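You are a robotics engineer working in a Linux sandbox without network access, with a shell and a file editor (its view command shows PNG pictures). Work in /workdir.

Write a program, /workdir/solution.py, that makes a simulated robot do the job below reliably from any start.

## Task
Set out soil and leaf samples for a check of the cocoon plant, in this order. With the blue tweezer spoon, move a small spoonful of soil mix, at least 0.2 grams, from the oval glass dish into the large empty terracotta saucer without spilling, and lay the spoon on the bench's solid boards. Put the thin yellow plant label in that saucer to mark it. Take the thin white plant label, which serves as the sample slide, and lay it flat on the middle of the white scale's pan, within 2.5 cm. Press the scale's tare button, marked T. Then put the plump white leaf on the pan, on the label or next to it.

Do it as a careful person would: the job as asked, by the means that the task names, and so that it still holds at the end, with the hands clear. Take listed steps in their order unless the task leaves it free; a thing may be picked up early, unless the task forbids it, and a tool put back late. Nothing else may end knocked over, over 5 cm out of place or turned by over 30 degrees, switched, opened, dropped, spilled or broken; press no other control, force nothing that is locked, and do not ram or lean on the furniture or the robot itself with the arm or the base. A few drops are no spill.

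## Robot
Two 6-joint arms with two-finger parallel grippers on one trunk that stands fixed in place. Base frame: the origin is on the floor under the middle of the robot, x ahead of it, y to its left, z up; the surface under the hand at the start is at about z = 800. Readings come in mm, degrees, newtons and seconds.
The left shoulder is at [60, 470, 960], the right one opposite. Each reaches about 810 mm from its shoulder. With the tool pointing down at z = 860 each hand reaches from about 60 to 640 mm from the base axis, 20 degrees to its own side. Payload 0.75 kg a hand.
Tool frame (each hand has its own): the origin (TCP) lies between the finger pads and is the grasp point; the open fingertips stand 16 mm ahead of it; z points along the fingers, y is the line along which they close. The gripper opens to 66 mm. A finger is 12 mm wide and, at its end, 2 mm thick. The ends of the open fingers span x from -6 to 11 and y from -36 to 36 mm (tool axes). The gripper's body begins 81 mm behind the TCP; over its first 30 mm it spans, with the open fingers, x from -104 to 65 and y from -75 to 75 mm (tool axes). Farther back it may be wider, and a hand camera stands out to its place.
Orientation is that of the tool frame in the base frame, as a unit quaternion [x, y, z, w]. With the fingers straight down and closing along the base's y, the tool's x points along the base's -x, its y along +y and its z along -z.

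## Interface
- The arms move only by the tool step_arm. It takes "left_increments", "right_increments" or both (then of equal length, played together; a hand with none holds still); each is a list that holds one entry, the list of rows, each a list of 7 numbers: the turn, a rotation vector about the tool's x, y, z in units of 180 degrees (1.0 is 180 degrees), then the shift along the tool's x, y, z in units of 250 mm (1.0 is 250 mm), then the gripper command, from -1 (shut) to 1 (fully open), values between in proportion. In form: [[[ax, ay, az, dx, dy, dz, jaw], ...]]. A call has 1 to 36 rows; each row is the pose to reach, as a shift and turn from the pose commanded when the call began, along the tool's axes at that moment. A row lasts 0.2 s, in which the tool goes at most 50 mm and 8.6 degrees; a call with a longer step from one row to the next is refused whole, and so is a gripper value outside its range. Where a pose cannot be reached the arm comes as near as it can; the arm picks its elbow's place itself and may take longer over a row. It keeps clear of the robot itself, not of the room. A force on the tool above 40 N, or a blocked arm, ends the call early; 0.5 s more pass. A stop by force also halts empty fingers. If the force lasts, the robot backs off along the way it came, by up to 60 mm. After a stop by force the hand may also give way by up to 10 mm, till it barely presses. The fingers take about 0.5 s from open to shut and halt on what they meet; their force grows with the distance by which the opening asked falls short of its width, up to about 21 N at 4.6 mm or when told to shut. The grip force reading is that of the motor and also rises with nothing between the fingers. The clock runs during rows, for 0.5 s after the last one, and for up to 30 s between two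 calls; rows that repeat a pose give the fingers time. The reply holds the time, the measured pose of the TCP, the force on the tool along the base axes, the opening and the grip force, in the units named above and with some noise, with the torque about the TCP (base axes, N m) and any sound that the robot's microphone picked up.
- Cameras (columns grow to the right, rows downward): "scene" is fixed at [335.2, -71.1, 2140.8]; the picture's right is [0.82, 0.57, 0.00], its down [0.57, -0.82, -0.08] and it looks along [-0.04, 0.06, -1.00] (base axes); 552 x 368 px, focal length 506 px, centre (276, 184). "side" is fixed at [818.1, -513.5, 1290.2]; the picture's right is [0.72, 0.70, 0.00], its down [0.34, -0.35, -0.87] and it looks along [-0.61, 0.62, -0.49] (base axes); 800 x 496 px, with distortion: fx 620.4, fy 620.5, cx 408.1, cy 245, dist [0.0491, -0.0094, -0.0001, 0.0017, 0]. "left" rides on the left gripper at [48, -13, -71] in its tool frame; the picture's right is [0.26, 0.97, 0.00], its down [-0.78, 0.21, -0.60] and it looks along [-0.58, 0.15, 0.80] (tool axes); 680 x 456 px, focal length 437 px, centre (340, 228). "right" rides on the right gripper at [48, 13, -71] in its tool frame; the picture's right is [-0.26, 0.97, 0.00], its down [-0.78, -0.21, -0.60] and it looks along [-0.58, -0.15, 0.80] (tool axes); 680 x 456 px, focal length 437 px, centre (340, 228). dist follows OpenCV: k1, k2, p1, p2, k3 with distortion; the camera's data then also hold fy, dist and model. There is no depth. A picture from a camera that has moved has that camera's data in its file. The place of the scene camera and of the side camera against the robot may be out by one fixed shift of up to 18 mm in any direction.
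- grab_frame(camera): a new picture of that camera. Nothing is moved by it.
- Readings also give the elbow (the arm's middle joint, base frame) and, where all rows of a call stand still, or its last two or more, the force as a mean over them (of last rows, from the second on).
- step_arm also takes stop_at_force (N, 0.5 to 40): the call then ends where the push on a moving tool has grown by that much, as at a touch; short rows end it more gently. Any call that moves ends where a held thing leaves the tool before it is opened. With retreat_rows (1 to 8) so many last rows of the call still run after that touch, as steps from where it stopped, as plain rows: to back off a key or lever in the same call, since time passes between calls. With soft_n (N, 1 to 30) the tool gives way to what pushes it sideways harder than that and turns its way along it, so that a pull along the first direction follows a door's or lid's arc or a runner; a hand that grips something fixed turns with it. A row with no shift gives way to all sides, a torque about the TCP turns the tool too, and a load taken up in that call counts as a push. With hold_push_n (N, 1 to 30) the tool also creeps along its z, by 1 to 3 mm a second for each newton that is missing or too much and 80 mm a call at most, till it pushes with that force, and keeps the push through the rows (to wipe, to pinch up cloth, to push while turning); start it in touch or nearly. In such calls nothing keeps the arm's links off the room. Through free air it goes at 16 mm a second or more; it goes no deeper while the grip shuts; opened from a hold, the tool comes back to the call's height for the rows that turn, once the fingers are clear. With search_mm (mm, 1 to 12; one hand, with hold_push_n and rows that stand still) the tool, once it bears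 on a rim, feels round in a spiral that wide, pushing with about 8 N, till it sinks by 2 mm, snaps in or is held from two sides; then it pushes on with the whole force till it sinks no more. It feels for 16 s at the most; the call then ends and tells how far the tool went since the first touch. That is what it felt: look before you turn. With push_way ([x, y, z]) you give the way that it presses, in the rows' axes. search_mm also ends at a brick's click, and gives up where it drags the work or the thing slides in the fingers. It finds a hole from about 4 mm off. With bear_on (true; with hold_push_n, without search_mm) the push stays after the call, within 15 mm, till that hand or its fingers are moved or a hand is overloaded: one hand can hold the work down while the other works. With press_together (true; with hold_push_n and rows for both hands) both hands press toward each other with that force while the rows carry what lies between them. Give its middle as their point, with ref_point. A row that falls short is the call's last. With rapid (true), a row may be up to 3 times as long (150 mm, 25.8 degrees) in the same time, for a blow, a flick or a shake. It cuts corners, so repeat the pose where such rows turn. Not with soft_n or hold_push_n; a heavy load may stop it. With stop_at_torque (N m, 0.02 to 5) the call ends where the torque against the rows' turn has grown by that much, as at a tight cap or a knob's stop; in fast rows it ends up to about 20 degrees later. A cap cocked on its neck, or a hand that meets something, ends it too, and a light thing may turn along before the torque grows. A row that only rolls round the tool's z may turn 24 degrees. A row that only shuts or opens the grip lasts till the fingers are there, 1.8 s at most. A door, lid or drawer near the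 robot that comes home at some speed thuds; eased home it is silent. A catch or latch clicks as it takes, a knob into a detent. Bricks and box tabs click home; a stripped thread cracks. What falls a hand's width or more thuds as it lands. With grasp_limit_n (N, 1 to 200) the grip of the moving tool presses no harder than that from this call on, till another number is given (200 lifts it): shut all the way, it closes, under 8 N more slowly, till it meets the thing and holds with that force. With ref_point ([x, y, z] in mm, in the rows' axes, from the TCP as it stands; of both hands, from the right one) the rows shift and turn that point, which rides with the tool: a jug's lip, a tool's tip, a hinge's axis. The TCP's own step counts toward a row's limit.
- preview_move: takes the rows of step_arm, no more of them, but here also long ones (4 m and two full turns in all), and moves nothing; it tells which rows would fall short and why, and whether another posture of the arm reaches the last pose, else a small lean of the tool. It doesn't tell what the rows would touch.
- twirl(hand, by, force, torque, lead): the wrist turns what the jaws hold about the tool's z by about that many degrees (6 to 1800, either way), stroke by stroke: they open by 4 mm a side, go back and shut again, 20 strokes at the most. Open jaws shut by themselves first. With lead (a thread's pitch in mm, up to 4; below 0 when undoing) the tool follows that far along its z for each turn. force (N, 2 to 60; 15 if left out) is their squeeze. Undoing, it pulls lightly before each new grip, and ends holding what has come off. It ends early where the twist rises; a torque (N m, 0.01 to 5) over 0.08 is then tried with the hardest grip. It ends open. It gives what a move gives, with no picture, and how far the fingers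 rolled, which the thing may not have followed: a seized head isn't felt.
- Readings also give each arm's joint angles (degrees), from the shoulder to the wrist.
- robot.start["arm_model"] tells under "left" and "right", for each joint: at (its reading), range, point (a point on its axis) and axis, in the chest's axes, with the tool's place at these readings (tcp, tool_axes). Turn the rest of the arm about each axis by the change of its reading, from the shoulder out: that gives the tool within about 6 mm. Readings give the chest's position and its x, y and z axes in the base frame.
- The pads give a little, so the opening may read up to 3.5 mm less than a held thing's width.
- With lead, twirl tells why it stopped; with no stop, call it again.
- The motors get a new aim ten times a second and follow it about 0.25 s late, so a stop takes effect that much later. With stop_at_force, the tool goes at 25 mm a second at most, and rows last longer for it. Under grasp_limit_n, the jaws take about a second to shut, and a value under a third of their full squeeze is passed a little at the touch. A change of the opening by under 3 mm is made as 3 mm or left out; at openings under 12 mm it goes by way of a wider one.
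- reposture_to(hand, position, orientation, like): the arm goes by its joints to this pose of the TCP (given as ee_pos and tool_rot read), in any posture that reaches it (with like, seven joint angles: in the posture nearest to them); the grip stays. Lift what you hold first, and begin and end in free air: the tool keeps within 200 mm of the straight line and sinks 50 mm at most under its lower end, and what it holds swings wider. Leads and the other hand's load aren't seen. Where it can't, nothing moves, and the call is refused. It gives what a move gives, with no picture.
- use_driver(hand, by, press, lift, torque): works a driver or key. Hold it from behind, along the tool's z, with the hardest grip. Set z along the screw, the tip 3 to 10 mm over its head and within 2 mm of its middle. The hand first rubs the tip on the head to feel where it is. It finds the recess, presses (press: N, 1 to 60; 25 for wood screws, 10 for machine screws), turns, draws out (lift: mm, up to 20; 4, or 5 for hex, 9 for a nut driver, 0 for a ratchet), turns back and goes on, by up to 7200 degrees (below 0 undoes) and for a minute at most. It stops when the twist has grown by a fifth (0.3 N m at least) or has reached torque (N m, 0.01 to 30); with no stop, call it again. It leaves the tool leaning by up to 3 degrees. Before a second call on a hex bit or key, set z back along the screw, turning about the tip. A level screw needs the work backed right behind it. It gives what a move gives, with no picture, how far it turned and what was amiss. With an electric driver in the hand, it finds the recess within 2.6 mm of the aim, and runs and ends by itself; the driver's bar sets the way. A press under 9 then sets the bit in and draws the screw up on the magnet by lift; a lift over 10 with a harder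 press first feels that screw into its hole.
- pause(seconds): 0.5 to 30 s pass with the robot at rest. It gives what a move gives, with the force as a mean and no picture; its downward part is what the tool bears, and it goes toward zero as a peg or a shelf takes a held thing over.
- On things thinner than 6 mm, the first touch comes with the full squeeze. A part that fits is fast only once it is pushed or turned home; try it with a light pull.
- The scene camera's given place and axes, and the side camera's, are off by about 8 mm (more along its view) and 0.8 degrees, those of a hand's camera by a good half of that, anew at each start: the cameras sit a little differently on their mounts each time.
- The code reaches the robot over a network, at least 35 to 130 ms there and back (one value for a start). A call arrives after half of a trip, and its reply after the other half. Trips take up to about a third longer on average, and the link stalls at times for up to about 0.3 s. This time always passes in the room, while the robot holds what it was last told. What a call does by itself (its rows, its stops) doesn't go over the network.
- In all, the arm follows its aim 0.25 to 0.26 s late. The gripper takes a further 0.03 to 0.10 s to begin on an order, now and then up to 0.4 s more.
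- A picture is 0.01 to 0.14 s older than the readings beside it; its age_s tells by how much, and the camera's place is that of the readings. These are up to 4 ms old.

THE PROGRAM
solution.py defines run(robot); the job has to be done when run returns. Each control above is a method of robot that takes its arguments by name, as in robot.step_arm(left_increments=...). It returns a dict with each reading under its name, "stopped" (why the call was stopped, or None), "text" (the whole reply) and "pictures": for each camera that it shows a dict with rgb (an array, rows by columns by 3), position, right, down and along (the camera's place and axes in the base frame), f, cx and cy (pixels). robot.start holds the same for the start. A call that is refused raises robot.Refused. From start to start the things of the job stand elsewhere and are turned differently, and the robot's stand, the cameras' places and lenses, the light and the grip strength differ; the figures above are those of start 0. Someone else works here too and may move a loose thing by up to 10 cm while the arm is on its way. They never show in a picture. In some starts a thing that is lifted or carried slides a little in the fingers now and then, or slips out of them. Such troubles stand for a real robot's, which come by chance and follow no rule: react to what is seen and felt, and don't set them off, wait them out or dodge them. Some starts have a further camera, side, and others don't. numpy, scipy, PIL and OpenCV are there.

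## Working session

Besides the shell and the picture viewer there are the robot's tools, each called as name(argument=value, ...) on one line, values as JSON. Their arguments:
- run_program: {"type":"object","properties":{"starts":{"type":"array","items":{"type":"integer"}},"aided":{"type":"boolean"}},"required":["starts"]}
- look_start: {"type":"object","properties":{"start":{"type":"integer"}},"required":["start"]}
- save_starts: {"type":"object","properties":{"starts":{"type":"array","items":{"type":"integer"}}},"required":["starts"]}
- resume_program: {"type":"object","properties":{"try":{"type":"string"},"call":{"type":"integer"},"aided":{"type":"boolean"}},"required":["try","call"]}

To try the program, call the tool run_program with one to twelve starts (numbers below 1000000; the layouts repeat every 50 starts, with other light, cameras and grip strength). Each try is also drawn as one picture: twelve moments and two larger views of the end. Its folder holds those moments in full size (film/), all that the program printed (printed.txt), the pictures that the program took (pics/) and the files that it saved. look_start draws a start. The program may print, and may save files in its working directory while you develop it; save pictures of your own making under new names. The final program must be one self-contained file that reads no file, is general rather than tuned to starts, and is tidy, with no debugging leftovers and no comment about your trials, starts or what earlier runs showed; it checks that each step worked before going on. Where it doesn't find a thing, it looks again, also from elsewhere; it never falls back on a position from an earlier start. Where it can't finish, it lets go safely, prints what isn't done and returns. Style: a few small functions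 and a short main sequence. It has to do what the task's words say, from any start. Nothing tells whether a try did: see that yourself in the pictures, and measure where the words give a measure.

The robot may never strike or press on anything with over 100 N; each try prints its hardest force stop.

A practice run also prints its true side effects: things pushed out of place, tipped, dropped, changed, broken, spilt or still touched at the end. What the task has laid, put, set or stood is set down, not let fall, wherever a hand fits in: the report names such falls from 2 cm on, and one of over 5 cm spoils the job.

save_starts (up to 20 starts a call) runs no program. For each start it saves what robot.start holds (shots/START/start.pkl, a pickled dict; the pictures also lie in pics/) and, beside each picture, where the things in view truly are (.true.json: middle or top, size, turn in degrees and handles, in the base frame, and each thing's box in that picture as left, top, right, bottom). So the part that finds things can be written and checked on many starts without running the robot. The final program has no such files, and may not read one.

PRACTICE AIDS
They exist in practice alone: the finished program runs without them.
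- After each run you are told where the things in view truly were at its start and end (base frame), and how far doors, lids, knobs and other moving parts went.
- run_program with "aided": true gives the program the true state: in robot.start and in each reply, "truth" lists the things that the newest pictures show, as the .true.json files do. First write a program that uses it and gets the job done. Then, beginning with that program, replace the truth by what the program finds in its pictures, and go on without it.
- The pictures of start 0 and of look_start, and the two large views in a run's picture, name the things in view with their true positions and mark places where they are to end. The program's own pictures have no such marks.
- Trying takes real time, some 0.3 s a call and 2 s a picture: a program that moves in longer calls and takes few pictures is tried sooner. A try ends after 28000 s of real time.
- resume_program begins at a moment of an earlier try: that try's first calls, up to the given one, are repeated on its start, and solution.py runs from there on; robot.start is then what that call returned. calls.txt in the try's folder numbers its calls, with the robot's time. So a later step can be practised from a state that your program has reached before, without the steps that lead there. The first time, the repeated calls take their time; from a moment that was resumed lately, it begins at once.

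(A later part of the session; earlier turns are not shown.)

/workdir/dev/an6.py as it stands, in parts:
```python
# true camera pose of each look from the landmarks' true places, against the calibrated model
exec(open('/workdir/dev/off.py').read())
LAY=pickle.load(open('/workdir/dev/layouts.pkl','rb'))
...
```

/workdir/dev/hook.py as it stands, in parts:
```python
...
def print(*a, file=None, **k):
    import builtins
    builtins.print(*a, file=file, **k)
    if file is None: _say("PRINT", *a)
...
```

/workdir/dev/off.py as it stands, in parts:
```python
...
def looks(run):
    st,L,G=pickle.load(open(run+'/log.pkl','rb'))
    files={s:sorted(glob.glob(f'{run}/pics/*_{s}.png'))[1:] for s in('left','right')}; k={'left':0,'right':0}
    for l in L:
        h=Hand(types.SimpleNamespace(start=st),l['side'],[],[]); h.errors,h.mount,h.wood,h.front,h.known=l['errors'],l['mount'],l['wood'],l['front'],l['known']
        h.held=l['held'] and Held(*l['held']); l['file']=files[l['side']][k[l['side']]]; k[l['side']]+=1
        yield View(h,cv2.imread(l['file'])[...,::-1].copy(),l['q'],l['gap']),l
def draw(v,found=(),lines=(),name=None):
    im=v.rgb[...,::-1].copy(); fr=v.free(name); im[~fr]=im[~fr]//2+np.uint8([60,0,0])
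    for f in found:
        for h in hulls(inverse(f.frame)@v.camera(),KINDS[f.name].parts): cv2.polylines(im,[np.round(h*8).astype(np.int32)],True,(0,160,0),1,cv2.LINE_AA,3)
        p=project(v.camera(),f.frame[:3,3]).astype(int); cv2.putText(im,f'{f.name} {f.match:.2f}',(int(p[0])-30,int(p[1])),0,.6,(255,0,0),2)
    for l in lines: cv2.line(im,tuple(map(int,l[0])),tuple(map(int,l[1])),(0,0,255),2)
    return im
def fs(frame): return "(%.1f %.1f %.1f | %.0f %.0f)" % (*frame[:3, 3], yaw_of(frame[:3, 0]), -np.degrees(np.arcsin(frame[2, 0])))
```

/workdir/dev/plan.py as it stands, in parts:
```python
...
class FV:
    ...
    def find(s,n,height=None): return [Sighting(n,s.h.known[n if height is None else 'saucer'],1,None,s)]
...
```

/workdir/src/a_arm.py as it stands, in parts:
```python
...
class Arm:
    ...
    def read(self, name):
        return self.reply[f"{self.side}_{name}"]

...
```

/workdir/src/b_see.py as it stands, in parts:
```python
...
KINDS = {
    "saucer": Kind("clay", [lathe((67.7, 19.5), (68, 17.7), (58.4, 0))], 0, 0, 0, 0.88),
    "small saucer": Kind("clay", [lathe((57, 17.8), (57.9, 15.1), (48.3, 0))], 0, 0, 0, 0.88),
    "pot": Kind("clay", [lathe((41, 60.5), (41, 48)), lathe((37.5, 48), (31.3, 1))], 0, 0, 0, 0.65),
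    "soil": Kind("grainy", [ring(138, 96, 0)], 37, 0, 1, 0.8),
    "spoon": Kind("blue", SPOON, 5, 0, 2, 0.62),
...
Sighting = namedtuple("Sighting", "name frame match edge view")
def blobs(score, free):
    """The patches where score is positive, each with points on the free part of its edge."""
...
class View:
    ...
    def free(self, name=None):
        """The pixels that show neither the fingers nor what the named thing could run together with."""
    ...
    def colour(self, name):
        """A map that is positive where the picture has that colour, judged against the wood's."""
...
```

run_program(starts=[604,627,678,734,785,838,889,941,992,1043,1096,1148], aided=true)

```text
start 604: the program ran to its end; ended at 400 s after 198 calls; force stops 0; side effects: none; picture: runs/032_start604/film.png
truly, at the start (base frame, mm): tweezer spoon middle [322.0, -226.0, 805.0], turned 86.0 degrees; oval glass dish middle [410.0, 45.0, 826.0], turned 0.0 degrees; pot saucer middle [425.0, -203.0, 810.0], turned 174.0 degrees; potting bench top [460.0, 0.0, 800.0], turned -90.0 degrees; plant label middle [570.0, -130.0, 861.0], turned 0.0 degrees; plant label middle [576.0, 220.0, 848.0], turned 0.0 degrees; kitchen scale pan top [408.0, 290.0, 818.0], turned -90.0 degrees; kitchen scale tare button middle [304.0, 235.0, 819.0], slid to -0.0 (shut 0.0, open 2.0); cocoon plant leaf middle [532.0, 268.0, 805.0], turned 55.0 degrees; sprung prong of the tweezer spoon middle [313.0, -253.0, 805.0], turned to -0.0 degrees (shut 0.0, open 15.0); little terracotta pot middle [570.0, -130.0, 830.0], turned -90.0 degrees; shrivelled leaf middle [543.0, -232.0, 803.0], turned -55.0 degrees; kitchen scale middle [390.0, 290.0, 809.0], turned -90.0 degrees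; cream glazed pot middle [575.0, -385.0, 858.0], turned -90.0 degrees; little terracotta pot middle [620.0, 220.0, 830.0], turned -90.0 degrees
truly, at the end (base frame, mm): tweezer spoon middle [322.0, -227.0, 805.0], turned 99.0 degrees; oval glass dish middle [410.0, 45.0, 826.0], turned 0.0 degrees; pot saucer middle [425.0, -203.0, 810.0], turned 174.0 degrees; potting bench top [460.0, 0.0, 800.0], turned -90.0 degrees; plant label middle [422.0, -213.0, 806.0], turned 0.0 degrees; plant label middle [409.0, 289.0, 818.0], turned -1.0 degrees; kitchen scale pan top [408.0, 290.0, 818.0], turned -90.0 degrees; kitchen scale tare button middle [304.0, 235.0, 819.0], slid to -0.0 (shut 0.0, open 2.0); cocoon plant leaf middle [404.0, 310.0, 823.0], turned 177.0 degrees; kitchen scale middle [390.0, 290.0, 809.0], turned -90.0 degrees; sprung prong of the tweezer spoon middle [320.0, -256.0, 805.0], turned to -0.0 degrees (shut 0.0, open 15.0); cream glazed pot middle [575.0, -385.0, 858.0], turned -90.0 degrees; lid middle [600.0, 555.0, 894.0], turned -90.0 degrees; shrivelled leaf middle [543.0, -232.0, 803.0], turned -55.0 degrees; pebble cup middle [575.0, -545.0, 838.0], turned -90.0 degrees; fertiliser jar middle [600.0, 555.0, 849.0], turned -90.0 degrees
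truly, parts that move: kitchen scale tare button slides from 0 (shut) to 2 (open) mm: -0 at the start, -0 to 1.9 on the way, -0 at the end; sprung prong of the tweezer spoon turns from 0 (shut) to 15 (open) degrees: -0 at the start, -0 to -0 on the way, -0 at the end; tool drawer slides from 0 (shut) to 320 (open) mm: 0 at the start, 0 to 0 on the way, 0 at the end
All done.

start 627: the program ran to its end; ended at 394 s after 202 calls; force stops 0; side effects: none; picture: runs/032_start627/film.png
truly, at the start (base frame, mm): tweezer spoon middle [287.0, -185.0, 805.0], turned 138.0 degrees; oval glass dish middle [410.0, -5.0, 826.0], turned 0.0 degrees; pot saucer middle [430.0, -210.0, 810.0], turned -90.0 degrees; potting bench top [460.0, -50.0, 800.0], turned -90.0 degrees; plant label middle [570.0, -180.0, 861.0], turned 0.0 degrees; plant label middle [576.0, 170.0, 848.0], turned 0.0 degrees; kitchen scale pan top [408.0, 240.0, 818.0], turned -90.0 degrees; kitchen scale tare button middle [304.0, 185.0, 819.0], slid to -0.0 (shut 0.0, open 2.0); cocoon plant leaf middle [514.0, 376.0, 805.0], turned -9.0 degrees; kitchen scale middle [390.0, 240.0, 809.0], turned -90.0 degrees; sprung prong of the tweezer spoon middle [303.0, -209.0, 805.0], turned to -0.0 degrees (shut 0.0, open 15.0); little terracotta pot middle [570.0, -180.0, 830.0], turned -90.0 degrees; little terracotta pot middle [620.0, 170.0, 830.0], turned -90.0 degrees; tool drawer middle [416.0, -50.0, 705.0], slid to 0.0 (shut 0.0, open 320.0); shrivelled leaf middle [543.0, -282.0, 803.0], turned -55.0 degrees; fertiliser saucer middle [625.0, 340.0, 809.0], turned -90.0 degrees
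truly, at the end (base frame, mm): tweezer spoon middle [270.0, -188.0, 805.0], turned 99.0 degrees; oval glass dish middle [410.0, -5.0, 826.0], turned 0.0 degrees; pot saucer middle [430.0, -210.0, 810.0], turned -90.0 degrees; potting bench top [460.0, -50.0, 800.0], turned -90.0 degrees; plant label middle [427.0, -216.0, 805.0], turned -3.0 degrees; plant label middle [409.0, 241.0, 818.0], turned 0.0 degrees; kitchen scale pan top [408.0, 240.0, 818.0], turned -90.0 degrees; kitchen scale tare button middle [304.0, 185.0, 819.0], slid to -0.0 (shut 0.0, open 2.0); cocoon plant leaf middle [409.0, 259.0, 823.0], turned 0.0 degrees; kitchen scale middle [390.0, 240.0, 809.0], turned -90.0 degrees; sprung prong of the tweezer spoon middle [267.0, -217.0, 805.0], turned to -0.0 degrees (shut 0.0, open 15.0); cream glazed pot middle [575.0, -435.0, 858.0], turned -90.0 degrees; lid middle [600.0, 505.0, 894.0], turned -90.0 degrees; shrivelled leaf middle [543.0, -282.0, 803.0], turned -55.0 degrees; fertiliser jar middle [600.0, 505.0, 849.0], turned -90.0 degrees; label drawer middle [417.0, 488.0, 705.0], slid to 0.0 (shut 0.0, open 320.0)
truly, parts that move: kitchen scale tare button slides from 0 (shut) to 2 (open) mm: -0 at the start, -0 to 2 on the way, -0 at the end; sprung prong of the tweezer spoon turns from 0 (shut) to 15 (open) degrees: -0 at the start, -0 to -0 on the way, -0 at the end; tool drawer slides from 0 (shut) to 320 (open) mm: 0 at the start, 0 to 0 on the way, 0 at the end; cloth drawer slides from 0 (shut) to 320 (open) mm: 0 at the start, 0 to 0 on the way, 0 at the end; label drawer slides from 0 (shut) to 320 (open) mm: 0 at the start, 0 to 0 on the way, 0 at the end
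All done.

start 678: the program ran to its end; ended at 400 s after 196 calls; force stops 0; side effects: none; picture: runs/032_start678/film.png
truly, at the start (base frame, mm): tweezer spoon middle [266.0, -286.0, 805.0], turned 132.0 degrees; oval glass dish middle [410.0, -55.0, 826.0], turned 0.0 degrees; pot saucer middle [433.0, -305.0, 810.0], turned -95.0 degrees; potting bench top [460.0, -100.0, 800.0], turned -90.0 degrees; plant label middle [570.0, -230.0, 861.0], turned 0.0 degrees; plant label middle [576.0, 120.0, 848.0], turned 0.0 degrees; kitchen scale pan top [408.0, 190.0, 818.0], turned -90.0 degrees; kitchen scale tare button middle [304.0, 135.0, 819.0], slid to -0.0 (shut 0.0, open 2.0); cocoon plant leaf middle [537.0, 322.0, 805.0], turned -106.0 degrees; kitchen scale middle [390.0, 190.0, 809.0], turned -90.0 degrees; sprung prong of the tweezer spoon middle [279.0, -312.0, 805.0], turned to -0.0 degrees (shut 0.0, open 15.0); little terracotta pot middle [570.0, -230.0, 830.0], turned -90.0 degrees; tool drawer middle [416.0, -100.0, 705.0], slid to 0.0 (shut 0.0, open 320.0); little terracotta pot middle [620.0, 120.0, 830.0], turned -90.0 degrees; shrivelled leaf middle [543.0, -332.0, 803.0], turned -55.0 degrees; fertiliser saucer middle [625.0, 290.0, 809.0], turned -90.0 degrees
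truly, at the end (base frame, mm): tweezer spoon middle [265.0, -293.0, 805.0], turned 100.0 degrees; oval glass dish middle [410.0, -55.0, 826.0], turned 0.0 degrees; pot saucer middle [433.0, -305.0, 810.0], turned -95.0 degrees; potting bench top [460.0, -100.0, 800.0], turned -90.0 degrees; plant label middle [426.0, -316.0, 809.0], turned -14.0 degrees; plant label middle [407.0, 190.0, 818.0], turned -1.0 degrees; kitchen scale pan top [408.0, 190.0, 818.0], turned -90.0 degrees; kitchen scale tare button middle [304.0, 135.0, 819.0], slid to -0.0 (shut 0.0, open 2.0); cocoon plant leaf middle [405.0, 210.0, 823.0], turned 179.0 degrees; sprung prong of the tweezer spoon middle [263.0, -321.0, 805.0], turned to -0.0 degrees (shut 0.0, open 15.0); kitchen scale middle [390.0, 190.0, 809.0], turned -90.0 degrees; lid middle [600.0, 455.0, 894.0], turned -90.0 degrees; shrivelled leaf middle [543.0, -332.0, 803.0], turned -55.0 degrees; cream glazed pot middle [575.0, -485.0, 858.0], turned -90.0 degrees; fertiliser jar middle [600.0, 455.0, 849.0], turned -90.0 degrees; label drawer middle [417.0, 438.0, 705.0], slid to 0.0 (shut 0.0, open 320.0)
truly, parts that move: kitchen scale tare button slides from 0 (shut) to 2 (open) mm: -0 at the start, -0 to 1.2 on the way, -0 at the end; sprung prong of the tweezer spoon turns from 0 (shut) to 15 (open) degrees: -0 at the start, -0 to -0 on the way, -0 at the end; tool drawer slides from 0 (shut) to 320 (open) mm: 0 at the start, 0 to 0 on the way, 0 at the end; label drawer slides from 0 (shut) to 320 (open) mm: 0 at the start, 0 to 0 on the way, 0 at the end; cloth drawer slides from 0 (shut) to 320 (open) mm: 0 at the start, 0 to 0 on the way, 0 at the end
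All done.

start 734: the program ran to its end; ended at 390 s after 202 calls; force stops 0; side effects: none; picture: runs/032_start734/film.png
truly, at the start (base frame, mm): tweezer spoon middle [328.0, -247.0, 805.0], turned 88.0 degrees; oval glass dish middle [460.0, -5.0, 826.0], turned 0.0 degrees; pot saucer middle [454.0, -233.0, 810.0], turned -25.0 degrees; potting bench top [510.0, -50.0, 800.0], turned -90.0 degrees; plant label middle [620.0, -180.0, 861.0], turned 0.0 degrees; plant label middle [626.0, 170.0, 848.0], turned 0.0 degrees; kitchen scale pan top [458.0, 240.0, 818.0], turned -90.0 degrees; kitchen scale tare button middle [354.0, 185.0, 819.0], slid to -0.0 (shut 0.0, open 2.0); cocoon plant leaf middle [529.0, 364.0, 805.0], turned -32.0 degrees; sprung prong of the tweezer spoon middle [321.0, -275.0, 805.0], turned to -0.0 degrees (shut 0.0, open 15.0); little terracotta pot middle [620.0, -180.0, 830.0], turned -90.0 degrees; kitchen scale middle [440.0, 240.0, 809.0], turned -90.0 degrees; shrivelled leaf middle [593.0, -282.0, 803.0], turned -55.0 degrees
truly, at the end (base frame, mm): tweezer spoon middle [330.0, -247.0, 805.0], turned 99.0 degrees; oval glass dish middle [460.0, -5.0, 826.0], turned 0.0 degrees; pot saucer middle [454.0, -233.0, 810.0], turned -25.0 degrees; potting bench top [510.0, -50.0, 800.0], turned -90.0 degrees; plant label middle [454.0, -242.0, 805.0], turned 0.0 degrees; plant label middle [456.0, 236.0, 818.0], turned -2.0 degrees; kitchen scale pan top [458.0, 240.0, 818.0], turned -90.0 degrees; kitchen scale tare button middle [354.0, 185.0, 819.0], slid to -0.0 (shut 0.0, open 2.0); cocoon plant leaf middle [458.0, 255.0, 823.0], turned -1.0 degrees; sprung prong of the tweezer spoon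 middle [328.0, -276.0, 805.0], turned to -0.0 degrees (shut 0.0, open 15.0); kitchen scale middle [440.0, 240.0, 809.0], turned -90.0 degrees; cream glazed pot middle [625.0, -435.0, 858.0], turned -90.0 degrees; shrivelled leaf middle [593.0, -282.0, 803.0], turned -55.0 degrees; lid middle [650.0, 505.0, 894.0], turned -90.0 degrees; fertiliser jar middle [650.0, 505.0, 849.0], turned -90.0 degrees
truly, parts that move: kitchen scale tare button slides from 0 (shut) to 2 (open) mm: -0 at the start, -0 to 2 on the way, -0 at the end; sprung prong of the tweezer spoon turns from 0 (shut) to 15 (open) degrees: -0 at the start, -0 to -0 on the way, -0 at the end; label drawer slides from 0 (shut) to 320 (open) mm: 0 at the start, 0 to 0 on the way, 0 at the end; tool drawer slides from 0 (shut) to 320 (open) mm: 0 at the start, 0 to 0 on the way, 0 at the end
All done.

start 785: the program ran to its end; ended at 392 s after 200 calls; force stops 0; side effects: none; picture: runs/032_start785/film.png
truly, at the start (base frame, mm): tweezer spoon middle [294.0, -300.0, 805.0], turned 118.0 degrees; oval glass dish middle [410.0, -55.0, 826.0], turned 0.0 degrees; pot saucer middle [430.0, -260.0, 810.0], turned -90.0 degrees; potting bench top [460.0, -100.0, 800.0], turned -90.0 degrees; plant label middle [570.0, -230.0, 861.0], turned 0.0 degrees; plant label middle [576.0, 120.0, 848.0], turned 0.0 degrees; kitchen scale pan top [408.0, 190.0, 818.0], turned -90.0 degrees; kitchen scale tare button middle [304.0, 135.0, 819.0], slid to -0.0 (shut 0.0, open 2.0); cocoon plant leaf middle [501.0, 320.0, 805.0], turned -180.0 degrees; kitchen scale middle [390.0, 190.0, 809.0], turned -90.0 degrees; sprung prong of the tweezer spoon middle [301.0, -327.0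, 805.0], turned to -0.0 degrees (shut 0.0, open 15.0); little terracotta pot middle [570.0, -230.0, 830.0], turned -90.0 degrees; shrivelled leaf middle [543.0, -332.0, 803.0], turned -55.0 degrees; tool drawer middle [416.0, -100.0, 705.0], slid to 0.0 (shut 0.0, open 320.0); little terracotta pot middle [620.0, 120.0, 830.0], turned -90.0 degrees; fertiliser saucer middle [625.0, 290.0, 809.0], turned -90.0 degrees
truly, at the end (base frame, mm): tweezer spoon middle [292.0, -299.0, 805.0], turned 99.0 degrees; oval glass dish middle [410.0, -55.0, 826.0], turned 0.0 degrees; pot saucer middle [430.0, -260.0, 810.0], turned -90.0 degrees; potting bench top [460.0, -100.0, 800.0], turned -90.0 degrees; plant label middle [422.0, -265.0, 809.0], turned -30.0 degrees; plant label middle [410.0, 191.0, 818.0], turned -2.0 degrees; kitchen scale pan top [408.0, 190.0, 818.0], turned -90.0 degrees; kitchen scale tare button middle [304.0, 135.0, 819.0], slid to -0.0 (shut 0.0, open 2.0); cocoon plant leaf middle [408.0, 211.0, 823.0], turned 177.0 degrees; sprung prong of the tweezer spoon middle [290.0, -328.0, 805.0], turned to -0.0 degrees (shut 0.0, open 15.0); kitchen scale middle [390.0, 190.0, 809.0], turned -90.0 degrees; shrivelled leaf middle [543.0, -332.0, 803.0], turned -55.0 degrees; cream glazed pot middle [575.0, -485.0, 858.0], turned -90.0 degrees; label drawer middle [417.0, 438.0, 705.0], slid to 0.0 (shut 0.0, open 320.0); little terracotta pot middle [570.0, -230.0, 830.0], turned -90.0 degrees; fertiliser saucer middle [625.0, 290.0, 809.0], turned -90.0 degrees
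truly, parts that move: kitchen scale tare button slides from 0 (shut) to 2 (open) mm: -0 at the start, -0 to 2 on the way, -0 at the end; sprung prong of the tweezer spoon turns from 0 (shut) to 15 (open) degrees: -0 at the start, -0 to -0 on the way, -0 at the end; tool drawer slides from 0 (shut) to 320 (open) mm: 0 at the start, 0 to 0 on the way, 0 at the end; label drawer slides from 0 (shut) to 320 (open) mm: 0 at the start, 0 to 0 on the way, 0 at the end
All done.

start 838: the program ran to its end; ended at 611 s after 291 calls; force stops 0; side effects: label doesn't lie flat; picture: runs/032_start838/film.png
truly, at the start (base frame, mm): tweezer spoon middle [335.0, -208.0, 805.0], turned 88.0 degrees; oval glass dish middle [410.0, 45.0, 826.0], turned 0.0 degrees; pot saucer middle [430.0, -160.0, 810.0], turned -90.0 degrees; potting bench top [460.0, 0.0, 800.0], turned -90.0 degrees; plant label middle [570.0, -130.0, 861.0], turned 0.0 degrees; plant label middle [576.0, 220.0, 848.0], turned 0.0 degrees; kitchen scale pan top [408.0, 290.0, 818.0], turned -90.0 degrees; kitchen scale tare button middle [304.0, 235.0, 819.0], slid to -0.0 (shut 0.0, open 2.0); cocoon plant leaf middle [544.0, 245.0, 805.0], turned 63.0 degrees; sprung prong of the tweezer spoon middle [327.0, -236.0, 805.0], turned to -0.0 degrees (shut 0.0, open 15.0); kitchen scale middle [390.0, 290.0, 809.0], turned -90.0 degrees; little terracotta pot middle [570.0, -130.0, 830.0], turned -90.0 degrees; shrivelled leaf middle [543.0, -232.0, 803.0], turned -55.0 degrees; little terracotta pot middle [620.0, 220.0, 830.0], turned -90.0 degrees
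truly, at the end (base frame, mm): tweezer spoon middle [334.0, -208.0, 805.0], turned 100.0 degrees; oval glass dish middle [410.0, 45.0, 826.0], turned 0.0 degrees; pot saucer middle [430.0, -160.0, 810.0], turned -90.0 degrees; potting bench top [460.0, 0.0, 800.0], turned -90.0 degrees; plant label middle [571.0, -132.0, 861.0], turned 2.0 degrees; plant label middle [576.0, 220.0, 848.0], turned 0.0 degrees; kitchen scale pan top [408.0, 290.0, 818.0], turned -90.0 degrees; kitchen scale tare button middle [304.0, 235.0, 819.0], slid to -0.0 (shut 0.0, open 2.0); cocoon plant leaf middle [544.0, 245.0, 805.0], turned 63.0 degrees; kitchen scale middle [390.0, 290.0, 809.0], turned -90.0 degrees; sprung prong of the tweezer spoon middle [333.0, -236.0, 805.0], turned to -0.0 degrees (shut 0.0, open 15.0); cream glazed pot middle [575.0, -385.0, 858.0], turned -90.0 degrees; lid middle [600.0, 555.0, 894.0], turned -90.0 degrees; shrivelled leaf middle [543.0, -232.0, 803.0], turned -55.0 degrees; pebble cup middle [575.0, -545.0, 838.0], turned -90.0 degrees; fertiliser jar middle [600.0, 555.0, 849.0], turned -90.0 degrees
truly, parts that move: kitchen scale tare button slides from 0 (shut) to 2 (open) mm: -0 at the start, -0 to -0 on the way, -0 at the end; sprung prong of the tweezer spoon turns from 0 (shut) to 15 (open) degrees: -0 at the start, -0 to -0 on the way, -0 at the end; tool drawer slides from 0 (shut) to 320 (open) mm: 0 at the start, 0 to 0 on the way, 0 at the end
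mark_saucer: the saucer was not found
mark_saucer: the saucer was not found
mark_saucer: the saucer was not found
mark_saucer: the saucer was not found
mark_saucer: the saucer was not found
mark_saucer: the saucer was not found
Not done: yellow label into the saucer, white label onto the pan, tare, leaf onto the pan

start 889: the program ran to its end; ended at 386 s after 193 calls; force stops 0; side effects: none; picture: runs/032_start889/film.png
truly, at the start (base frame, mm): tweezer spoon middle [248.0, -254.0, 805.0], turned 99.0 degrees; oval glass dish middle [364.0, 8.0, 826.0], turned 177.0 degrees; pot saucer middle [430.0, -210.0, 810.0], turned -90.0 degrees; potting bench top [460.0, -50.0, 800.0], turned -90.0 degrees; plant label middle [570.0, -180.0, 861.0], turned 0.0 degrees; plant label middle [576.0, 170.0, 848.0], turned 0.0 degrees; kitchen scale pan top [408.0, 240.0, 818.0], turned -90.0 degrees; kitchen scale tare button middle [304.0, 185.0, 819.0], slid to -0.0 (shut 0.0, open 2.0); cocoon plant leaf middle [581.0, 242.0, 805.0], turned -147.0 degrees; kitchen scale middle [390.0, 240.0, 809.0], turned -90.0 degrees; sprung prong of the tweezer spoon middle [246.0, -282.0, 805.0], turned to -0.0 degrees (shut 0.0, open 15.0); little terracotta pot middle [620.0, 170.0, 830.0], turned -90.0 degrees; little terracotta pot middle [570.0, -180.0, 830.0], turned -90.0 degrees; shrivelled leaf middle [543.0, -282.0, 803.0], turned -55.0 degrees; fertiliser saucer middle [625.0, 340.0, 809.0], turned -90.0 degrees; lid middle [600.0, 505.0, 894.0], turned -90.0 degrees
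truly, at the end (base frame, mm): tweezer spoon middle [281.0, -255.0, 805.0], turned 99.0 degrees; oval glass dish middle [364.0, 8.0, 826.0], turned 177.0 degrees; pot saucer middle [430.0, -210.0, 810.0], turned -90.0 degrees; potting bench top [460.0, -50.0, 800.0], turned -90.0 degrees; plant label middle [425.0, -217.0, 805.0], turned -15.0 degrees; plant label middle [407.0, 239.0, 818.0], turned -1.0 degrees; kitchen scale pan top [408.0, 240.0, 818.0], turned -90.0 degrees; kitchen scale tare button middle [304.0, 185.0, 819.0], slid to -0.0 (shut 0.0, open 2.0); cocoon plant leaf middle [404.0, 262.0, 823.0], turned 179.0 degrees; sprung prong of the tweezer spoon middle [279.0, -283.0, 805.0], turned to -0.0 degrees (shut 0.0, open 15.0); kitchen scale middle [390.0, 240.0, 809.0], turned -90.0 degrees; cream glazed pot middle [575.0, -435.0, 858.0], turned -90.0 degrees; lid middle [600.0, 505.0, 894.0], turned -90.0 degrees; shrivelled leaf middle [543.0, -282.0, 803.0], turned -55.0 degrees; fertiliser jar middle [600.0, 505.0, 849.0], turned -90.0 degrees; little terracotta pot middle [570.0, -180.0, 830.0], turned -90.0 degrees
truly, parts that move: kitchen scale tare button slides from 0 (shut) to 2 (open) mm: -0 at the start, -0 to 1.9 on the way, -0 at the end; sprung prong of the tweezer spoon turns from 0 (shut) to 15 (open) degrees: -0 at the start, -0 to -0 on the way, -0 at the end; tool drawer slides from 0 (shut) to 320 (open) mm: 0 at the start, 0 to 0 on the way, 0 at the end
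All done.

start 941: the program ran to its end; ended at 387 s after 191 calls; force stops 0; side effects: none; picture: runs/032_start941/film.png
truly, at the start (base frame, mm): tweezer spoon middle [293.0, -291.0, 805.0], turned 115.0 degrees; oval glass dish middle [410.0, -5.0, 826.0], turned 0.0 degrees; pot saucer middle [426.0, -215.0, 810.0], turned 5.0 degrees; potting bench top [460.0, -50.0, 800.0], turned -90.0 degrees; plant label middle [570.0, -180.0, 861.0], turned 0.0 degrees; plant label middle [576.0, 170.0, 848.0], turned 0.0 degrees; kitchen scale pan top [408.0, 240.0, 818.0], turned -90.0 degrees; kitchen scale tare button middle [304.0, 185.0, 819.0], slid to -0.0 (shut 0.0, open 2.0); cocoon plant leaf middle [562.0, 256.0, 805.0], turned -178.0 degrees; kitchen scale middle [390.0, 240.0, 809.0], turned -90.0 degrees; sprung prong of the tweezer spoon middle [298.0, -319.0, 805.0], turned to -0.0 degrees (shut 0.0, open 15.0); little terracotta pot middle [570.0, -180.0, 830.0], turned -90.0 degrees; shrivelled leaf middle [543.0, -282.0, 803.0], turned -55.0 degrees; tool drawer middle [416.0, -50.0, 705.0], slid to 0.0 (shut 0.0, open 320.0); little terracotta pot middle [620.0, 170.0, 830.0], turned -90.0 degrees; cream glazed pot middle [575.0, -435.0, 858.0], turned -90.0 degrees
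truly, at the end (base frame, mm): tweezer spoon middle [293.0, -291.0, 805.0], turned 100.0 degrees; oval glass dish middle [410.0, -5.0, 826.0], turned 0.0 degrees; pot saucer middle [426.0, -215.0, 810.0], turned 5.0 degrees; potting bench top [460.0, -50.0, 800.0], turned -90.0 degrees; plant label middle [416.0, -222.0, 811.0], turned -46.0 degrees; plant label middle [409.0, 241.0, 818.0], turned -2.0 degrees; kitchen scale pan top [408.0, 240.0, 818.0], turned -90.0 degrees; kitchen scale tare button middle [304.0, 185.0, 819.0], slid to -0.0 (shut 0.0, open 2.0); cocoon plant leaf middle [407.0, 259.0, 823.0], turned 178.0 degrees; sprung prong of the tweezer spoon middle [292.0, -319.0, 805.0], turned to -0.0 degrees (shut 0.0, open 15.0); kitchen scale middle [390.0, 240.0, 809.0], turned -90.0 degrees; cream glazed pot middle [575.0, -435.0, 858.0], turned -90.0 degrees; lid middle [600.0, 505.0, 894.0], turned -90.0 degrees; shrivelled leaf middle [543.0, -282.0, 803.0], turned -55.0 degrees; fertiliser jar middle [600.0, 505.0, 849.0], turned -90.0 degrees; label drawer middle [417.0, 488.0, 705.0], slid to 0.0 (shut 0.0, open 320.0)
truly, parts that move: kitchen scale tare button slides from 0 (shut) to 2 (open) mm: -0 at the start, -0 to 2 on the way, -0 at the end; sprung prong of the tweezer spoon turns from 0 (shut) to 15 (open) degrees: -0 at the start, -0 to -0 on the way, -0 at the end; tool drawer slides from 0 (shut) to 320 (open) mm: 0 at the start, 0 to 0 on the way, 0 at the end; cloth drawer slides from 0 (shut) to 320 (open) mm: 0 at the start, 0 to 0 on the way, 0 at the end; label drawer slides from 0 (shut) to 320 (open) mm: 0 at the start, 0 to 0 on the way, 0 at the end
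All done.

start 992: the program ran to its end; ended at 393 s after 199 calls; force stops 0; side effects: none; picture: runs/032_start992/film.png
truly, at the start (base frame, mm): tweezer spoon middle [292.0, -210.0, 805.0], turned 91.0 degrees; oval glass dish middle [367.0, 20.0, 826.0], turned 1.0 degrees; pot saucer middle [430.0, -210.0, 810.0], turned -90.0 degrees; potting bench top [460.0, -50.0, 800.0], turned -90.0 degrees; plant label middle [570.0, -180.0, 861.0], turned 0.0 degrees; plant label middle [576.0, 170.0, 848.0], turned 0.0 degrees; kitchen scale pan top [408.0, 240.0, 818.0], turned -90.0 degrees; kitchen scale tare button middle [304.0, 185.0, 819.0], slid to -0.0 (shut 0.0, open 2.0); cocoon plant leaf middle [541.0, 217.0, 805.0], turned 83.0 degrees; sprung prong of the tweezer spoon middle [286.0, -238.0, 805.0], turned to -0.0 degrees (shut 0.0, open 15.0); kitchen scale middle [390.0, 240.0, 809.0], turned -90.0 degrees; little terracotta pot middle [570.0, -180.0, 830.0], turned -90.0 degrees; shrivelled leaf middle [543.0, -282.0, 803.0], turned -55.0 degrees; little terracotta pot middle [620.0, 170.0, 830.0], turned -90.0 degrees; fertiliser saucer middle [625.0, 340.0, 809.0], turned -90.0 degrees; cream glazed pot middle [575.0, -435.0, 858.0], turned -90.0 degrees
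truly, at the end (base frame, mm): tweezer spoon middle [294.0, -209.0, 805.0], turned 99.0 degrees; oval glass dish middle [367.0, 20.0, 826.0], turned 1.0 degrees; pot saucer middle [430.0, -210.0, 810.0], turned -90.0 degrees; potting bench top [460.0, -50.0, 800.0], turned -90.0 degrees; plant label middle [425.0, -216.0, 805.0], turned -16.0 degrees; plant label middle [406.0, 240.0, 818.0], turned 0.0 degrees; kitchen scale pan top [408.0, 240.0, 818.0], turned -90.0 degrees; kitchen scale tare button middle [304.0, 185.0, 819.0], slid to -0.0 (shut 0.0, open 2.0); cocoon plant leaf middle [406.0, 259.0, 823.0], turned -180.0 degrees; sprung prong of the tweezer spoon middle [292.0, -238.0, 805.0], turned to -0.0 degrees (shut 0.0, open 15.0); kitchen scale middle [390.0, 240.0, 809.0], turned -90.0 degrees; cream glazed pot middle [575.0, -435.0, 858.0], turned -90.0 degrees; lid middle [600.0, 505.0, 894.0], turned -90.0 degrees; shrivelled leaf middle [543.0, -282.0, 803.0], turned -55.0 degrees; fertiliser jar middle [600.0, 505.0, 849.0], turned -90.0 degrees; little terracotta pot middle [570.0, -180.0, 830.0], turned -90.0 degrees
truly, parts that move: kitchen scale tare button slides from 0 (shut) to 2 (open) mm: -0 at the start, -0 to 2 on the way, -0 at the end; sprung prong of the tweezer spoon turns from 0 (shut) to 15 (open) degrees: -0 at the start, -0 to -0 on the way, -0 at the end; tool drawer slides from 0 (shut) to 320 (open) mm: 0 at the start, 0 to 0 on the way, 0 at the end
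All done.

start 1043: the program ran to its end; ended at 385 s after 195 calls; force stops 0; side effects: none; picture: runs/032_start1043/film.png
truly, at the start (base frame, mm): tweezer spoon middle [302.0, -359.0, 805.0], turned 105.0 degrees; oval glass dish middle [410.0, -55.0, 826.0], turned 0.0 degrees; pot saucer middle [432.0, -275.0, 810.0], turned 0.0 degrees; potting bench top [460.0, -100.0, 800.0], turned -90.0 degrees; plant label middle [570.0, -230.0, 861.0], turned 0.0 degrees; plant label middle [576.0, 120.0, 848.0], turned 0.0 degrees; kitchen scale pan top [408.0, 190.0, 818.0], turned -90.0 degrees; kitchen scale tare button middle [304.0, 135.0, 819.0], slid to -0.0 (shut 0.0, open 2.0); cocoon plant leaf middle [553.0, 174.0, 805.0], turned -61.0 degrees; kitchen scale middle [390.0, 190.0, 809.0], turned -90.0 degrees; little terracotta pot middle [570.0, -230.0, 830.0], turned -90.0 degrees; sprung prong of the tweezer spoon middle [303.0, -387.0, 805.0], turned to -0.0 degrees (shut 0.0, open 15.0); shrivelled leaf middle [543.0, -332.0, 803.0], turned -55.0 degrees; tool drawer middle [416.0, -100.0, 705.0], slid to 0.0 (shut 0.0, open 320.0); little terracotta pot middle [620.0, 120.0, 830.0], turned -90.0 degrees; cream glazed pot middle [575.0, -485.0, 858.0], turned -90.0 degrees
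truly, at the end (base frame, mm): tweezer spoon middle [303.0, -358.0, 805.0], turned 99.0 degrees; oval glass dish middle [410.0, -55.0, 826.0], turned 0.0 degrees; pot saucer middle [432.0, -275.0, 810.0], turned 0.0 degrees; potting bench top [460.0, -100.0, 800.0], turned -90.0 degrees; plant label middle [428.0, -282.0, 805.0], turned -12.0 degrees; plant label middle [411.0, 190.0, 818.0], turned -1.0 degrees; kitchen scale pan top [409.0, 188.0, 818.0], turned -91.0 degrees; kitchen scale tare button middle [304.0, 135.0, 819.0], slid to -0.0 (shut 0.0, open 2.0); cocoon plant leaf middle [409.0, 214.0, 823.0], turned 0.0 degrees; sprung prong of the tweezer spoon middle [301.0, -387.0, 805.0], turned to -0.0 degrees (shut 0.0, open 15.0); kitchen scale middle [391.0, 189.0, 809.0], turned -91.0 degrees; shrivelled leaf middle [543.0, -332.0, 803.0], turned -55.0 degrees; cream glazed pot middle [575.0, -485.0, 858.0], turned -90.0 degrees; little terracotta pot middle [570.0, -230.0, 830.0], turned -90.0 degrees; fertiliser saucer middle [625.0, 290.0, 809.0], turned -90.0 degrees
truly, parts that move: kitchen scale tare button slides from 0 (shut) to 2 (open) mm: -0 at the start, -0 to 0.9 on the way, -0 at the end; sprung prong of the tweezer spoon turns from 0 (shut) to 15 (open) degrees: -0 at the start, -0 to -0 on the way, -0 at the end; tool drawer slides from 0 (shut) to 320 (open) mm: 0 at the start, 0 to 0 on the way, 0 at the end; label drawer slides from 0 (shut) to 320 (open) mm: 0 at the start, 0 to 0 on the way, 0 at the end; cloth drawer slides from 0 (shut) to 320 (open) mm: 0 at the start, 0 to 0 on the way, 0 at the end
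All done.

start 1096: the program ran to its end; ended at 404 s after 207 calls; force stops 0; side effects: none; picture: runs/032_start1096/film.png
truly, at the start (base frame, mm): tweezer spoon middle [271.0, -179.0, 805.0], turned 150.0 degrees; oval glass dish middle [410.0, -5.0, 826.0], turned 0.0 degrees; pot saucer middle [434.0, -255.0, 810.0], turned 175.0 degrees; potting bench top [460.0, -50.0, 800.0], turned -90.0 degrees; plant label middle [570.0, -180.0, 861.0], turned 0.0 degrees; plant label middle [576.0, 170.0, 848.0], turned 0.0 degrees; kitchen scale pan top [408.0, 240.0, 818.0], turned -90.0 degrees; kitchen scale tare button middle [304.0, 185.0, 819.0], slid to -0.0 (shut 0.0, open 2.0); cocoon plant leaf middle [537.0, 216.0, 805.0], turned 158.0 degrees; kitchen scale middle [390.0, 240.0, 809.0], turned -90.0 degrees; sprung prong of the tweezer spoon middle [292.0, -199.0, 805.0], turned to -0.0 degrees (shut 0.0, open 15.0); little terracotta pot middle [570.0, -180.0, 830.0], turned -90.0 degrees; little terracotta pot middle [620.0, 170.0, 830.0], turned -90.0 degrees; shrivelled leaf middle [543.0, -282.0, 803.0], turned -55.0 degrees; tool drawer middle [416.0, -50.0, 705.0], slid to 0.0 (shut 0.0, open 320.0); fertiliser saucer middle [625.0, 340.0, 809.0], turned -90.0 degrees
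truly, at the end (base frame, mm): tweezer spoon middle [270.0, -197.0, 805.0], turned 101.0 degrees; oval glass dish middle [410.0, -5.0, 826.0], turned 0.0 degrees; pot saucer middle [434.0, -254.0, 810.0], turned 175.0 degrees; potting bench top [460.0, -50.0, 800.0], turned -90.0 degrees; plant label middle [432.0, -264.0, 805.0], turned 2.0 degrees; plant label middle [410.0, 240.0, 818.0], turned 0.0 degrees; kitchen scale pan top [408.0, 240.0, 818.0], turned -90.0 degrees; kitchen scale tare button middle [304.0, 185.0, 819.0], slid to -0.0 (shut 0.0, open 2.0); cocoon plant leaf middle [403.0, 256.0, 823.0], turned -179.0 degrees; kitchen scale middle [390.0, 240.0, 809.0], turned -90.0 degrees; sprung prong of the tweezer spoon middle [268.0, -226.0, 805.0], turned to -0.0 degrees (shut 0.0, open 15.0); cream glazed pot middle [575.0, -435.0, 858.0], turned -90.0 degrees; lid middle [600.0, 505.0, 894.0], turned -90.0 degrees; shrivelled leaf middle [543.0, -282.0, 803.0], turned -55.0 degrees; fertiliser jar middle [600.0, 505.0, 849.0], turned -90.0 degrees; little terracotta pot middle [570.0, -180.0, 830.0], turned -90.0 degrees
truly, parts that move: kitchen scale tare button slides from 0 (shut) to 2 (open) mm: -0 at the start, -0 to 2 on the way, -0 at the end; sprung prong of the tweezer spoon turns from 0 (shut) to 15 (open) degrees: -0 at the start, -0 to -0 on the way, -0 at the end; tool drawer slides from 0 (shut) to 320 (open) mm: 0 at the start, 0 to 0 on the way, 0 at the end; cloth drawer slides from 0 (shut) to 320 (open) mm: 0 at the start, 0 to 0 on the way, 0 at the end; label drawer slides from 0 (shut) to 320 (open) mm: 0 at the start, 0 to 0 on the way, 0 at the end
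All done.

start 1148: the program ran to its end; ended at 387 s after 198 calls; force stops 0; side effects: none; picture: runs/032_start1148/film.png
truly, at the start (base frame, mm): tweezer spoon middle [246.0, -273.0, 805.0], turned 106.0 degrees; oval glass dish middle [410.0, -5.0, 826.0], turned 0.0 degrees; pot saucer middle [430.0, -210.0, 810.0], turned -90.0 degrees; potting bench top [460.0, -50.0, 800.0], turned -90.0 degrees; plant label middle [570.0, -180.0, 861.0], turned 0.0 degrees; plant label middle [576.0, 170.0, 848.0], turned 0.0 degrees; kitchen scale pan top [408.0, 240.0, 818.0], turned -90.0 degrees; kitchen scale tare button middle [304.0, 185.0, 819.0], slid to -0.0 (shut 0.0, open 2.0); cocoon plant leaf middle [577.0, 235.0, 805.0], turned 3.0 degrees; sprung prong of the tweezer spoon middle [247.0, -301.0, 805.0], turned to -0.0 degrees (shut 0.0, open 15.0); kitchen scale middle [390.0, 240.0, 809.0], turned -90.0 degrees; little terracotta pot middle [570.0, -180.0, 830.0], turned -90.0 degrees; shrivelled leaf middle [543.0, -282.0, 803.0], turned -55.0 degrees; little terracotta pot middle [620.0, 170.0, 830.0], turned -90.0 degrees; cream glazed pot middle [575.0, -435.0, 858.0], turned -90.0 degrees
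truly, at the end (base frame, mm): tweezer spoon middle [276.0, -272.0, 805.0], turned 99.0 degrees; oval glass dish middle [410.0, -5.0, 826.0], turned 0.0 degrees; pot saucer middle [430.0, -210.0, 810.0], turned -90.0 degrees; potting bench top [460.0, -50.0, 800.0], turned -90.0 degrees; plant label middle [421.0, -217.0, 809.0], turned -26.0 degrees; plant label middle [409.0, 239.0, 818.0], turned 0.0 degrees; kitchen scale pan top [408.0, 240.0, 818.0], turned -90.0 degrees; kitchen scale tare button middle [304.0, 185.0, 819.0], slid to -0.0 (shut 0.0, open 2.0); cocoon plant leaf middle [411.0, 260.0, 823.0], turned 0.0 degrees; sprung prong of the tweezer spoon middle [274.0, -301.0, 805.0], turned to -0.0 degrees (shut 0.0, open 15.0); kitchen scale middle [390.0, 240.0, 809.0], turned -90.0 degrees; lid middle [600.0, 505.0, 894.0], turned -90.0 degrees; cream glazed pot middle [575.0, -435.0, 858.0], turned -90.0 degrees; shrivelled leaf middle [543.0, -282.0, 803.0], turned -55.0 degrees; fertiliser jar middle [600.0, 505.0, 849.0], turned -90.0 degrees; fertiliser saucer middle [625.0, 340.0, 809.0], turned -90.0 degrees
truly, parts that move: kitchen scale tare button slides from 0 (shut) to 2 (open) mm: -0 at the start, -0 to 2 on the way, -0 at the end; sprung prong of the tweezer spoon turns from 0 (shut) to 15 (open) degrees: -0 at the start, -0 to -0 on the way, -0 at the end; tool drawer slides from 0 (shut) to 320 (open) mm: 0 at the start, 0 to 0 on the way, 0 at the end
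All done.
```

```bash
cd /workdir && cut -c1-200 runs/032_start838/dev.txt | sed -n 1,62p; cat dev/off.py
```

```text
[2 5s] == park None
[24 43s] survey right front 222.1 cpu 9 saucer 1.00 433,-160; yellow label 0.97 575,-130; pot 0.91 573,-128; spoon 0.93 337,-206; pot 0.82 442,-191; soil 0.94 411,37; soil 0.93 460,74; pot 0.73 743,-2
[24 43s] == survey None
[26 56s] locate saucer (432.7 -159.9 800.0 | 80 -0) m0.99 true [430.0, -160.0, 810.0] y-90.0 t0
[26 56s]   granules 0
[26 56s] == enough_soil False
[28 58s] locate soil (407.6 43.7 837.0 | 178 -0) m0.93 true [410.0, 45.0, 826.0] y0.0 t0
[30 62s] locate spoon (336.1 -207.0 805.0 | 88 -0) m0.94 true [335.0, -208.0, 805.0] y88.0 t0
[30 62s]   way cost 0.0 room 16 z axis [ 0.03  0.74 -0.67]
[33 70s]   track spoon (335.3 -209.1 805.0 | 88 -0) m0.92 d2.3 true [335.0, -208.0, 805.0] y88.0 t0
[38 77s]   closed in, off by [0.8 0.1 0.7] force [-6.6, -6.0, 5.6]
[39 79s]   grip 0 -> 7.1 tip [ 336.8 -196.6  805.7]
[40 81s]   way cost 0.8 room 59 z axis [ 0.2   0.76 -0.62]
[43 88s]       held spoon [ 0.9  0.1 -0.9] yaw/tilt 75.0 21 exp (370.0 -73.6 926.2 | 75 20) gap 7.1
[43 88s]   track soil (407.2 44.2 837.0 | 173 -0) m0.95 d0.7 true [410.0, 45.0, 826.0] y0.0 t0
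[45 100s]   way cost 0.8 room 13 z axis [ 0.45 -0.71 -0.54]
[47 105s]       held spoon [ 1.  -0.8  0.7] yaw/tilt 67.0 4 exp (407.9 -225.6 871.2 | 68 -4) gap 7.1
[47 105s]   track saucer (432.0 -160.6 800.0 | 80 -0) m0.99 d1.1 true [430.0, -160.0, 810.0] y-90.0 t0
[50 124s]   way cost 0.0 room 15 z axis [-0.13  0.73 -0.67]
[54 131s]   closed in, off by [-1.1 -0.3 -0.9] force [-3.4, -3.5, 6.6]
[55 132s]   grip 19 -> 19.0 tip [ 333.6 -197.   805.8]
[56 134s] == move_soil None
[59 142s] locate saucer (432.4 -159.7 800.0 | 83 -0) m0.99 true [430.0, -160.0, 810.0] y-90.0 t0
[59 142s]   granules 1094
[59 142s] == enough_soil True
[61 146s] locate spoon (335.3 -207.0 805.0 | 100 -0) m0.94 true [334.0, -208.0, 805.0] y100.0 t0
[64 149s] == spoon_put_away True
[67 153s] locate saucer (432.4 -159.5 800.0 | 74 -0) m0.99 true [430.0, -160.0, 810.0] y-90.0 t0
[67 153s] == saucer_marked False
[69 155s] locate saucer (432.3 -159.6 800.0 | 89 -0) m0.99 true [430.0, -160.0, 810.0] y-90.0 t0
[69 155s]   granules 1162
[71 158s] locate yellow label (574.6 -128.9 861.0 | -0 -0) m0.97 true [570.0, -130.0, 861.0] y0.0 t0
[71 158s]   way cost 0.4 room 44 z axis [ 0.42 -0.   -0.91]
[76 165s]   track yellow label (575.9 -129.9 861.0 | 0 -0) m0.97 d1.7 true [570.0, -130.0, 861.0] y0.0 t0
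[79 169s]   closed in, off by [ 0.4 -0.   1.5] force [-6.1, -3.4, 3.7]
[80 172s]   grip 0 -> 16.0 tip [ 576.8 -130.2  857. ]
[81 174s]   way cost 9.4 room 45 z axis [ 0.36  0.22 -0.91]
[84 178s]       held yellow label [-6.5 -0.1 -0.2] yaw/tilt 30.0 0 exp (437.6 -166.6 846.3 | 30 -0) gap 16.0
[84 178s]   track saucer None true [430.0, -160.0, 810.0] y-90.0 t0
[86 182s]       held yellow label [-5.2  0.1 -0.5] yaw/tilt 39.0 25 exp (370.8 -191.0 1035.2 | 39 25) gap 16.0
[88 187s]       held yellow label [-5.7  0.4 -0.1] yaw/tilt 40.0 10 exp (213.6 -295.7 1206.0 | 39 11) gap 16.0
[90 192s]       held yellow label [-4.5  0.5 -3.9] yaw/tilt 40.0 25 exp (370.8 -190.8 1035.5 | 39 25) gap 16.0
[92 197s]       held yellow label [-4.7  0.2 -4.8] yaw/tilt 39.0 10 exp (213.4 -295.7 1206.8 | 39 11) gap 16.0
[94 202s]       held yellow label [-3.7  1.2 -5.3] yaw/tilt 40.0 25 exp (370.1 -190.3 1035.2 | 39 25) gap 16.0
[96 206s]       held yellow label [-4.6  0.1 -4.6] yaw/tilt 40.0 10 exp (214.2 -296.6 1205.7 | 39 11) gap 16.0
[96 206s] PRINT mark_saucer: the saucer was not found
[97 208s]   grip 0 -> 16.0 tip [ 215.  -297.6 1202. ]
[104 225s]   grip 26 -> 25.8 tip [ 576.  -129.6  856.5]
[105 227s] == recover None
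[105 227s] == mark_saucer None
[107 232s] locate saucer (432.8 -159.4 800.0 | 69 -0) m0.99 true [430.0, -160.0, 810.0] y-90.0 t0
[107 232s] == saucer_marked False
[109 233s] locate saucer (432.5 -159.6 800.0 | 83 -0) m0.99 true [430.0, -160.0, 810.0] y-90.0 t0
[109 233s]   granules 1108
[111 237s] locate yellow label (574.6 -129.2 861.0 | -0 -0) m0.96 true [570.0, -131.0, 861.0] y0.0 t0
[111 237s]   way cost 0.4 room 44 z axis [ 0.42 -0.   -0.91]
[113 241s]   track yellow label (576.0 -130.2 861.0 | 0 -0) m0.96 d1.7 true [570.0, -131.0, 861.0] y0.0 t0
[116 245s]   closed in, off by [0.1 0.2 0.4] force [-16.7, -11.8, 1.0]
[117 247s]   grip 0 -> 16.0 tip [ 576.6 -129.6  857. ]
[118 249s]   way cost 9.1 room 45 z axis [ 0.36  0.22 -0.91]
[120 253s]       held yellow label [-6.   1.2 -1.3] yaw/tilt 30.0 0 exp (436.8 -167.1 846.3 | 30 0) gap 16.0
[120 253s]   track saucer None true [430.0, -160.0, 810.0] y-90.0 t0
# offline access to a run's looks: for v,l in looks('runs/013_start0')
import pickle,sys,time,types,glob,os,re
exec(''.join(open('/workdir/src/'+f).read() for f in ('a_arm.py','b_see.py','c_hand.py','d_job.py')))
sys.path.insert(0,'/workdir/tools'); from montage import montage
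np.set_printoptions(precision=1,suppress=True,linewidth=200)
def looks(run):
    st,L,G=pickle.load(open(run+'/log.pkl','rb'))
    files={s:sorted(glob.glob(f'{run}/pics/*_{s}.png'))[1:] for s in('left','right')}; k={'left':0,'right':0}
    for l in L:
        h=Hand(types.SimpleNamespace(start=st),l['side'],[],[]); h.errors,h.mount,h.wood,h.front,h.known=l['errors'],l['mount'],l['wood'],l['front'],l['known']
        h.held=l['held'] and Held(*l['held']); l['file']=files[l['side']][k[l['side']]]; k[l['side']]+=1
        yield View(h,cv2.imread(l['file'])[...,::-1].copy(),l['q'],l['gap']),l
def draw(v,found=(),lines=(),name=None):
    im=v.rgb[...,::-1].copy(); fr=v.free(name); im[~fr]=im[~fr]//2+np.uint8([60,0,0])
    for f in found:
        for h in hulls(inverse(f.frame)@v.camera(),KINDS[f.name].parts): cv2.polylines(im,[np.round(h*8).astype(np.int32)],True,(0,160,0),1,cv2.LINE_AA,3)
        p=project(v.camera(),f.frame[:3,3]).astype(int); cv2.putText(im,f'{f.name} {f.match:.2f}',(int(p[0])-30,int(p[1])),0,.6,(255,0,0),2)
    for l in lines: cv2.line(im,tuple(map(int,l[0])),tuple(map(int,l[1])),(0,0,255),2)
    return im
def fs(frame): return "(%.1f %.1f %.1f | %.0f %.0f)" % (*frame[:3, 3], yaw_of(frame[:3, 0]), -np.degrees(np.arcsin(frame[2, 0])))
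```

```bash
cd /workdir && python3 tools/sum.py 032 | cut -c1-260
```

```text
1043 (385s) Sr; g0; 41:tr soil m0.91 d13.3; g556; g585; Sl; m162 [14 1 ]; m162 [15 2 ]; 176:off[1.  0.1 4. ]; m574 [ 4 19 ]
1096 (404s) Sr; g0; g505; g513; Sl; m158 [15 -1 ]; m159 [15 -0 ]; m616 [ 4 11 ]
1148 (387s) Sr; g0; g715; g800; Sl; m156 [13 -1 ]; m156 [14 -1 ]; m687 [ 7 14 ]
604 (400s) Sr; g0; g799; g770; Sl; m154 [13 -2 ]; m155 [13 -2 ]; 179:off[ 1.4 -1.   3.9]; 180:~ cocoon plant leaf [532, 268, 805] -> [535, 266, 806] 55 0; m641 [ 4 14 ]
627 (394s) Sr; g0; g663; g646; Sl; m157 [14 0 ]; m156 [12 1 ]; m636 [ 5 14 ]
678 (400s) Sr; g0; g894; g913; Sl; m159 [12 -1 ]; m162 [12 -0 ]; m744 [ 5 13 ]
734 (390s) Sr; g0; g405; g383; Sl; 131:~ white label [626, 170, 848] -> [624, 167, 848] 0 71; m158 [12 -4 ]; m159 [11 -4 ]; m643 [ 6 10 ]
785 (392s) Sr; g0; g475; g445; Sl; m155 [15 -0 ]; m155 [15 1 ]; m637 [ 7 14 ]
838 (611s) Sr; g0; g1094; g1162; 84:tr saucer None; 96:PRINT mark_saucer: the saucer was not found; g1108; 120:tr saucer None; 132:PRINT mark_saucer: the saucer was not found; g1094; 156:tr saucer None; 168:PRINT mark_saucer: the saucer was not found; g1076; 1
889 (386s) Sr; g0; g797; g729; Sl; m156 [12 -0 ]; m157 [11 -1 ]; m594 [ 3 16 ]
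941 (386s) Sr; g0; g911; g962; Sl; m156 [13 1 ]; m157 [15 0 ]; m675 [ 8 13 ]
992 (393s) Sr; g0; g535; g570; Sl; m157 [12 -1 ]; m160 [13 -1 ]; m662 [ 4 13 ]
```

```bash
cd /workdir && cat > /tmp/a.py <<'E'
exec(open('/workdir/dev/off.py').read())
ims=[]
for v,l in looks('runs/032_start838'):
    if l['n'] in (69,84,86,88):
        k=l['known']['saucer']
        s=Sighting('saucer',k,0,None,v)
        im=draw(v,[s],name='saucer')
        c=v.colour('clay'); fr=v.free('saucer')
        for p in blobs(c,fr):
            for e in p.edge: cv2.circle(im,tuple(map(int,e)),2,(0,255,255),-1)
        K=KINDS['saucer']; KINDS['saucer']=K._replace(least=0)
        print(l['n'],[(fs(f.frame),round(f.match,2)) for f in v.find('saucer')], fs(l['known']['pot'])); KINDS['saucer']=K
        ims.append(im)
cv2.imwrite('view/a.png',np.vstack([np.hstack(ims[:2]),np.hstack(ims[2:])]))
E
python3 /tmp/a.py
```

```text
69 [('(432.3 -159.6 800.0 | 89 -0)', np.float64(0.99)), ('(652.5 283.0 800.0 | 51 -0)', np.float64(0.63))] (573.3 -128.2 800.0 | 174 -0)
84 [('(433.6 -159.4 800.0 | -154 -0)', np.float64(0.37)), ('(381.1 -86.3 800.0 | -136 -0)', np.float64(0.04))] (573.3 -128.2 800.0 | 174 -0)
86 [('(346.8 -130.7 800.0 | 63 -0)', np.float64(0.38))] (573.3 -128.2 800.0 | 174 -0)
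88 [('(357.4 -102.9 800.0 | 55 -0)', np.float64(0.16))] (573.3 -128.2 800.0 | 174 -0)
```

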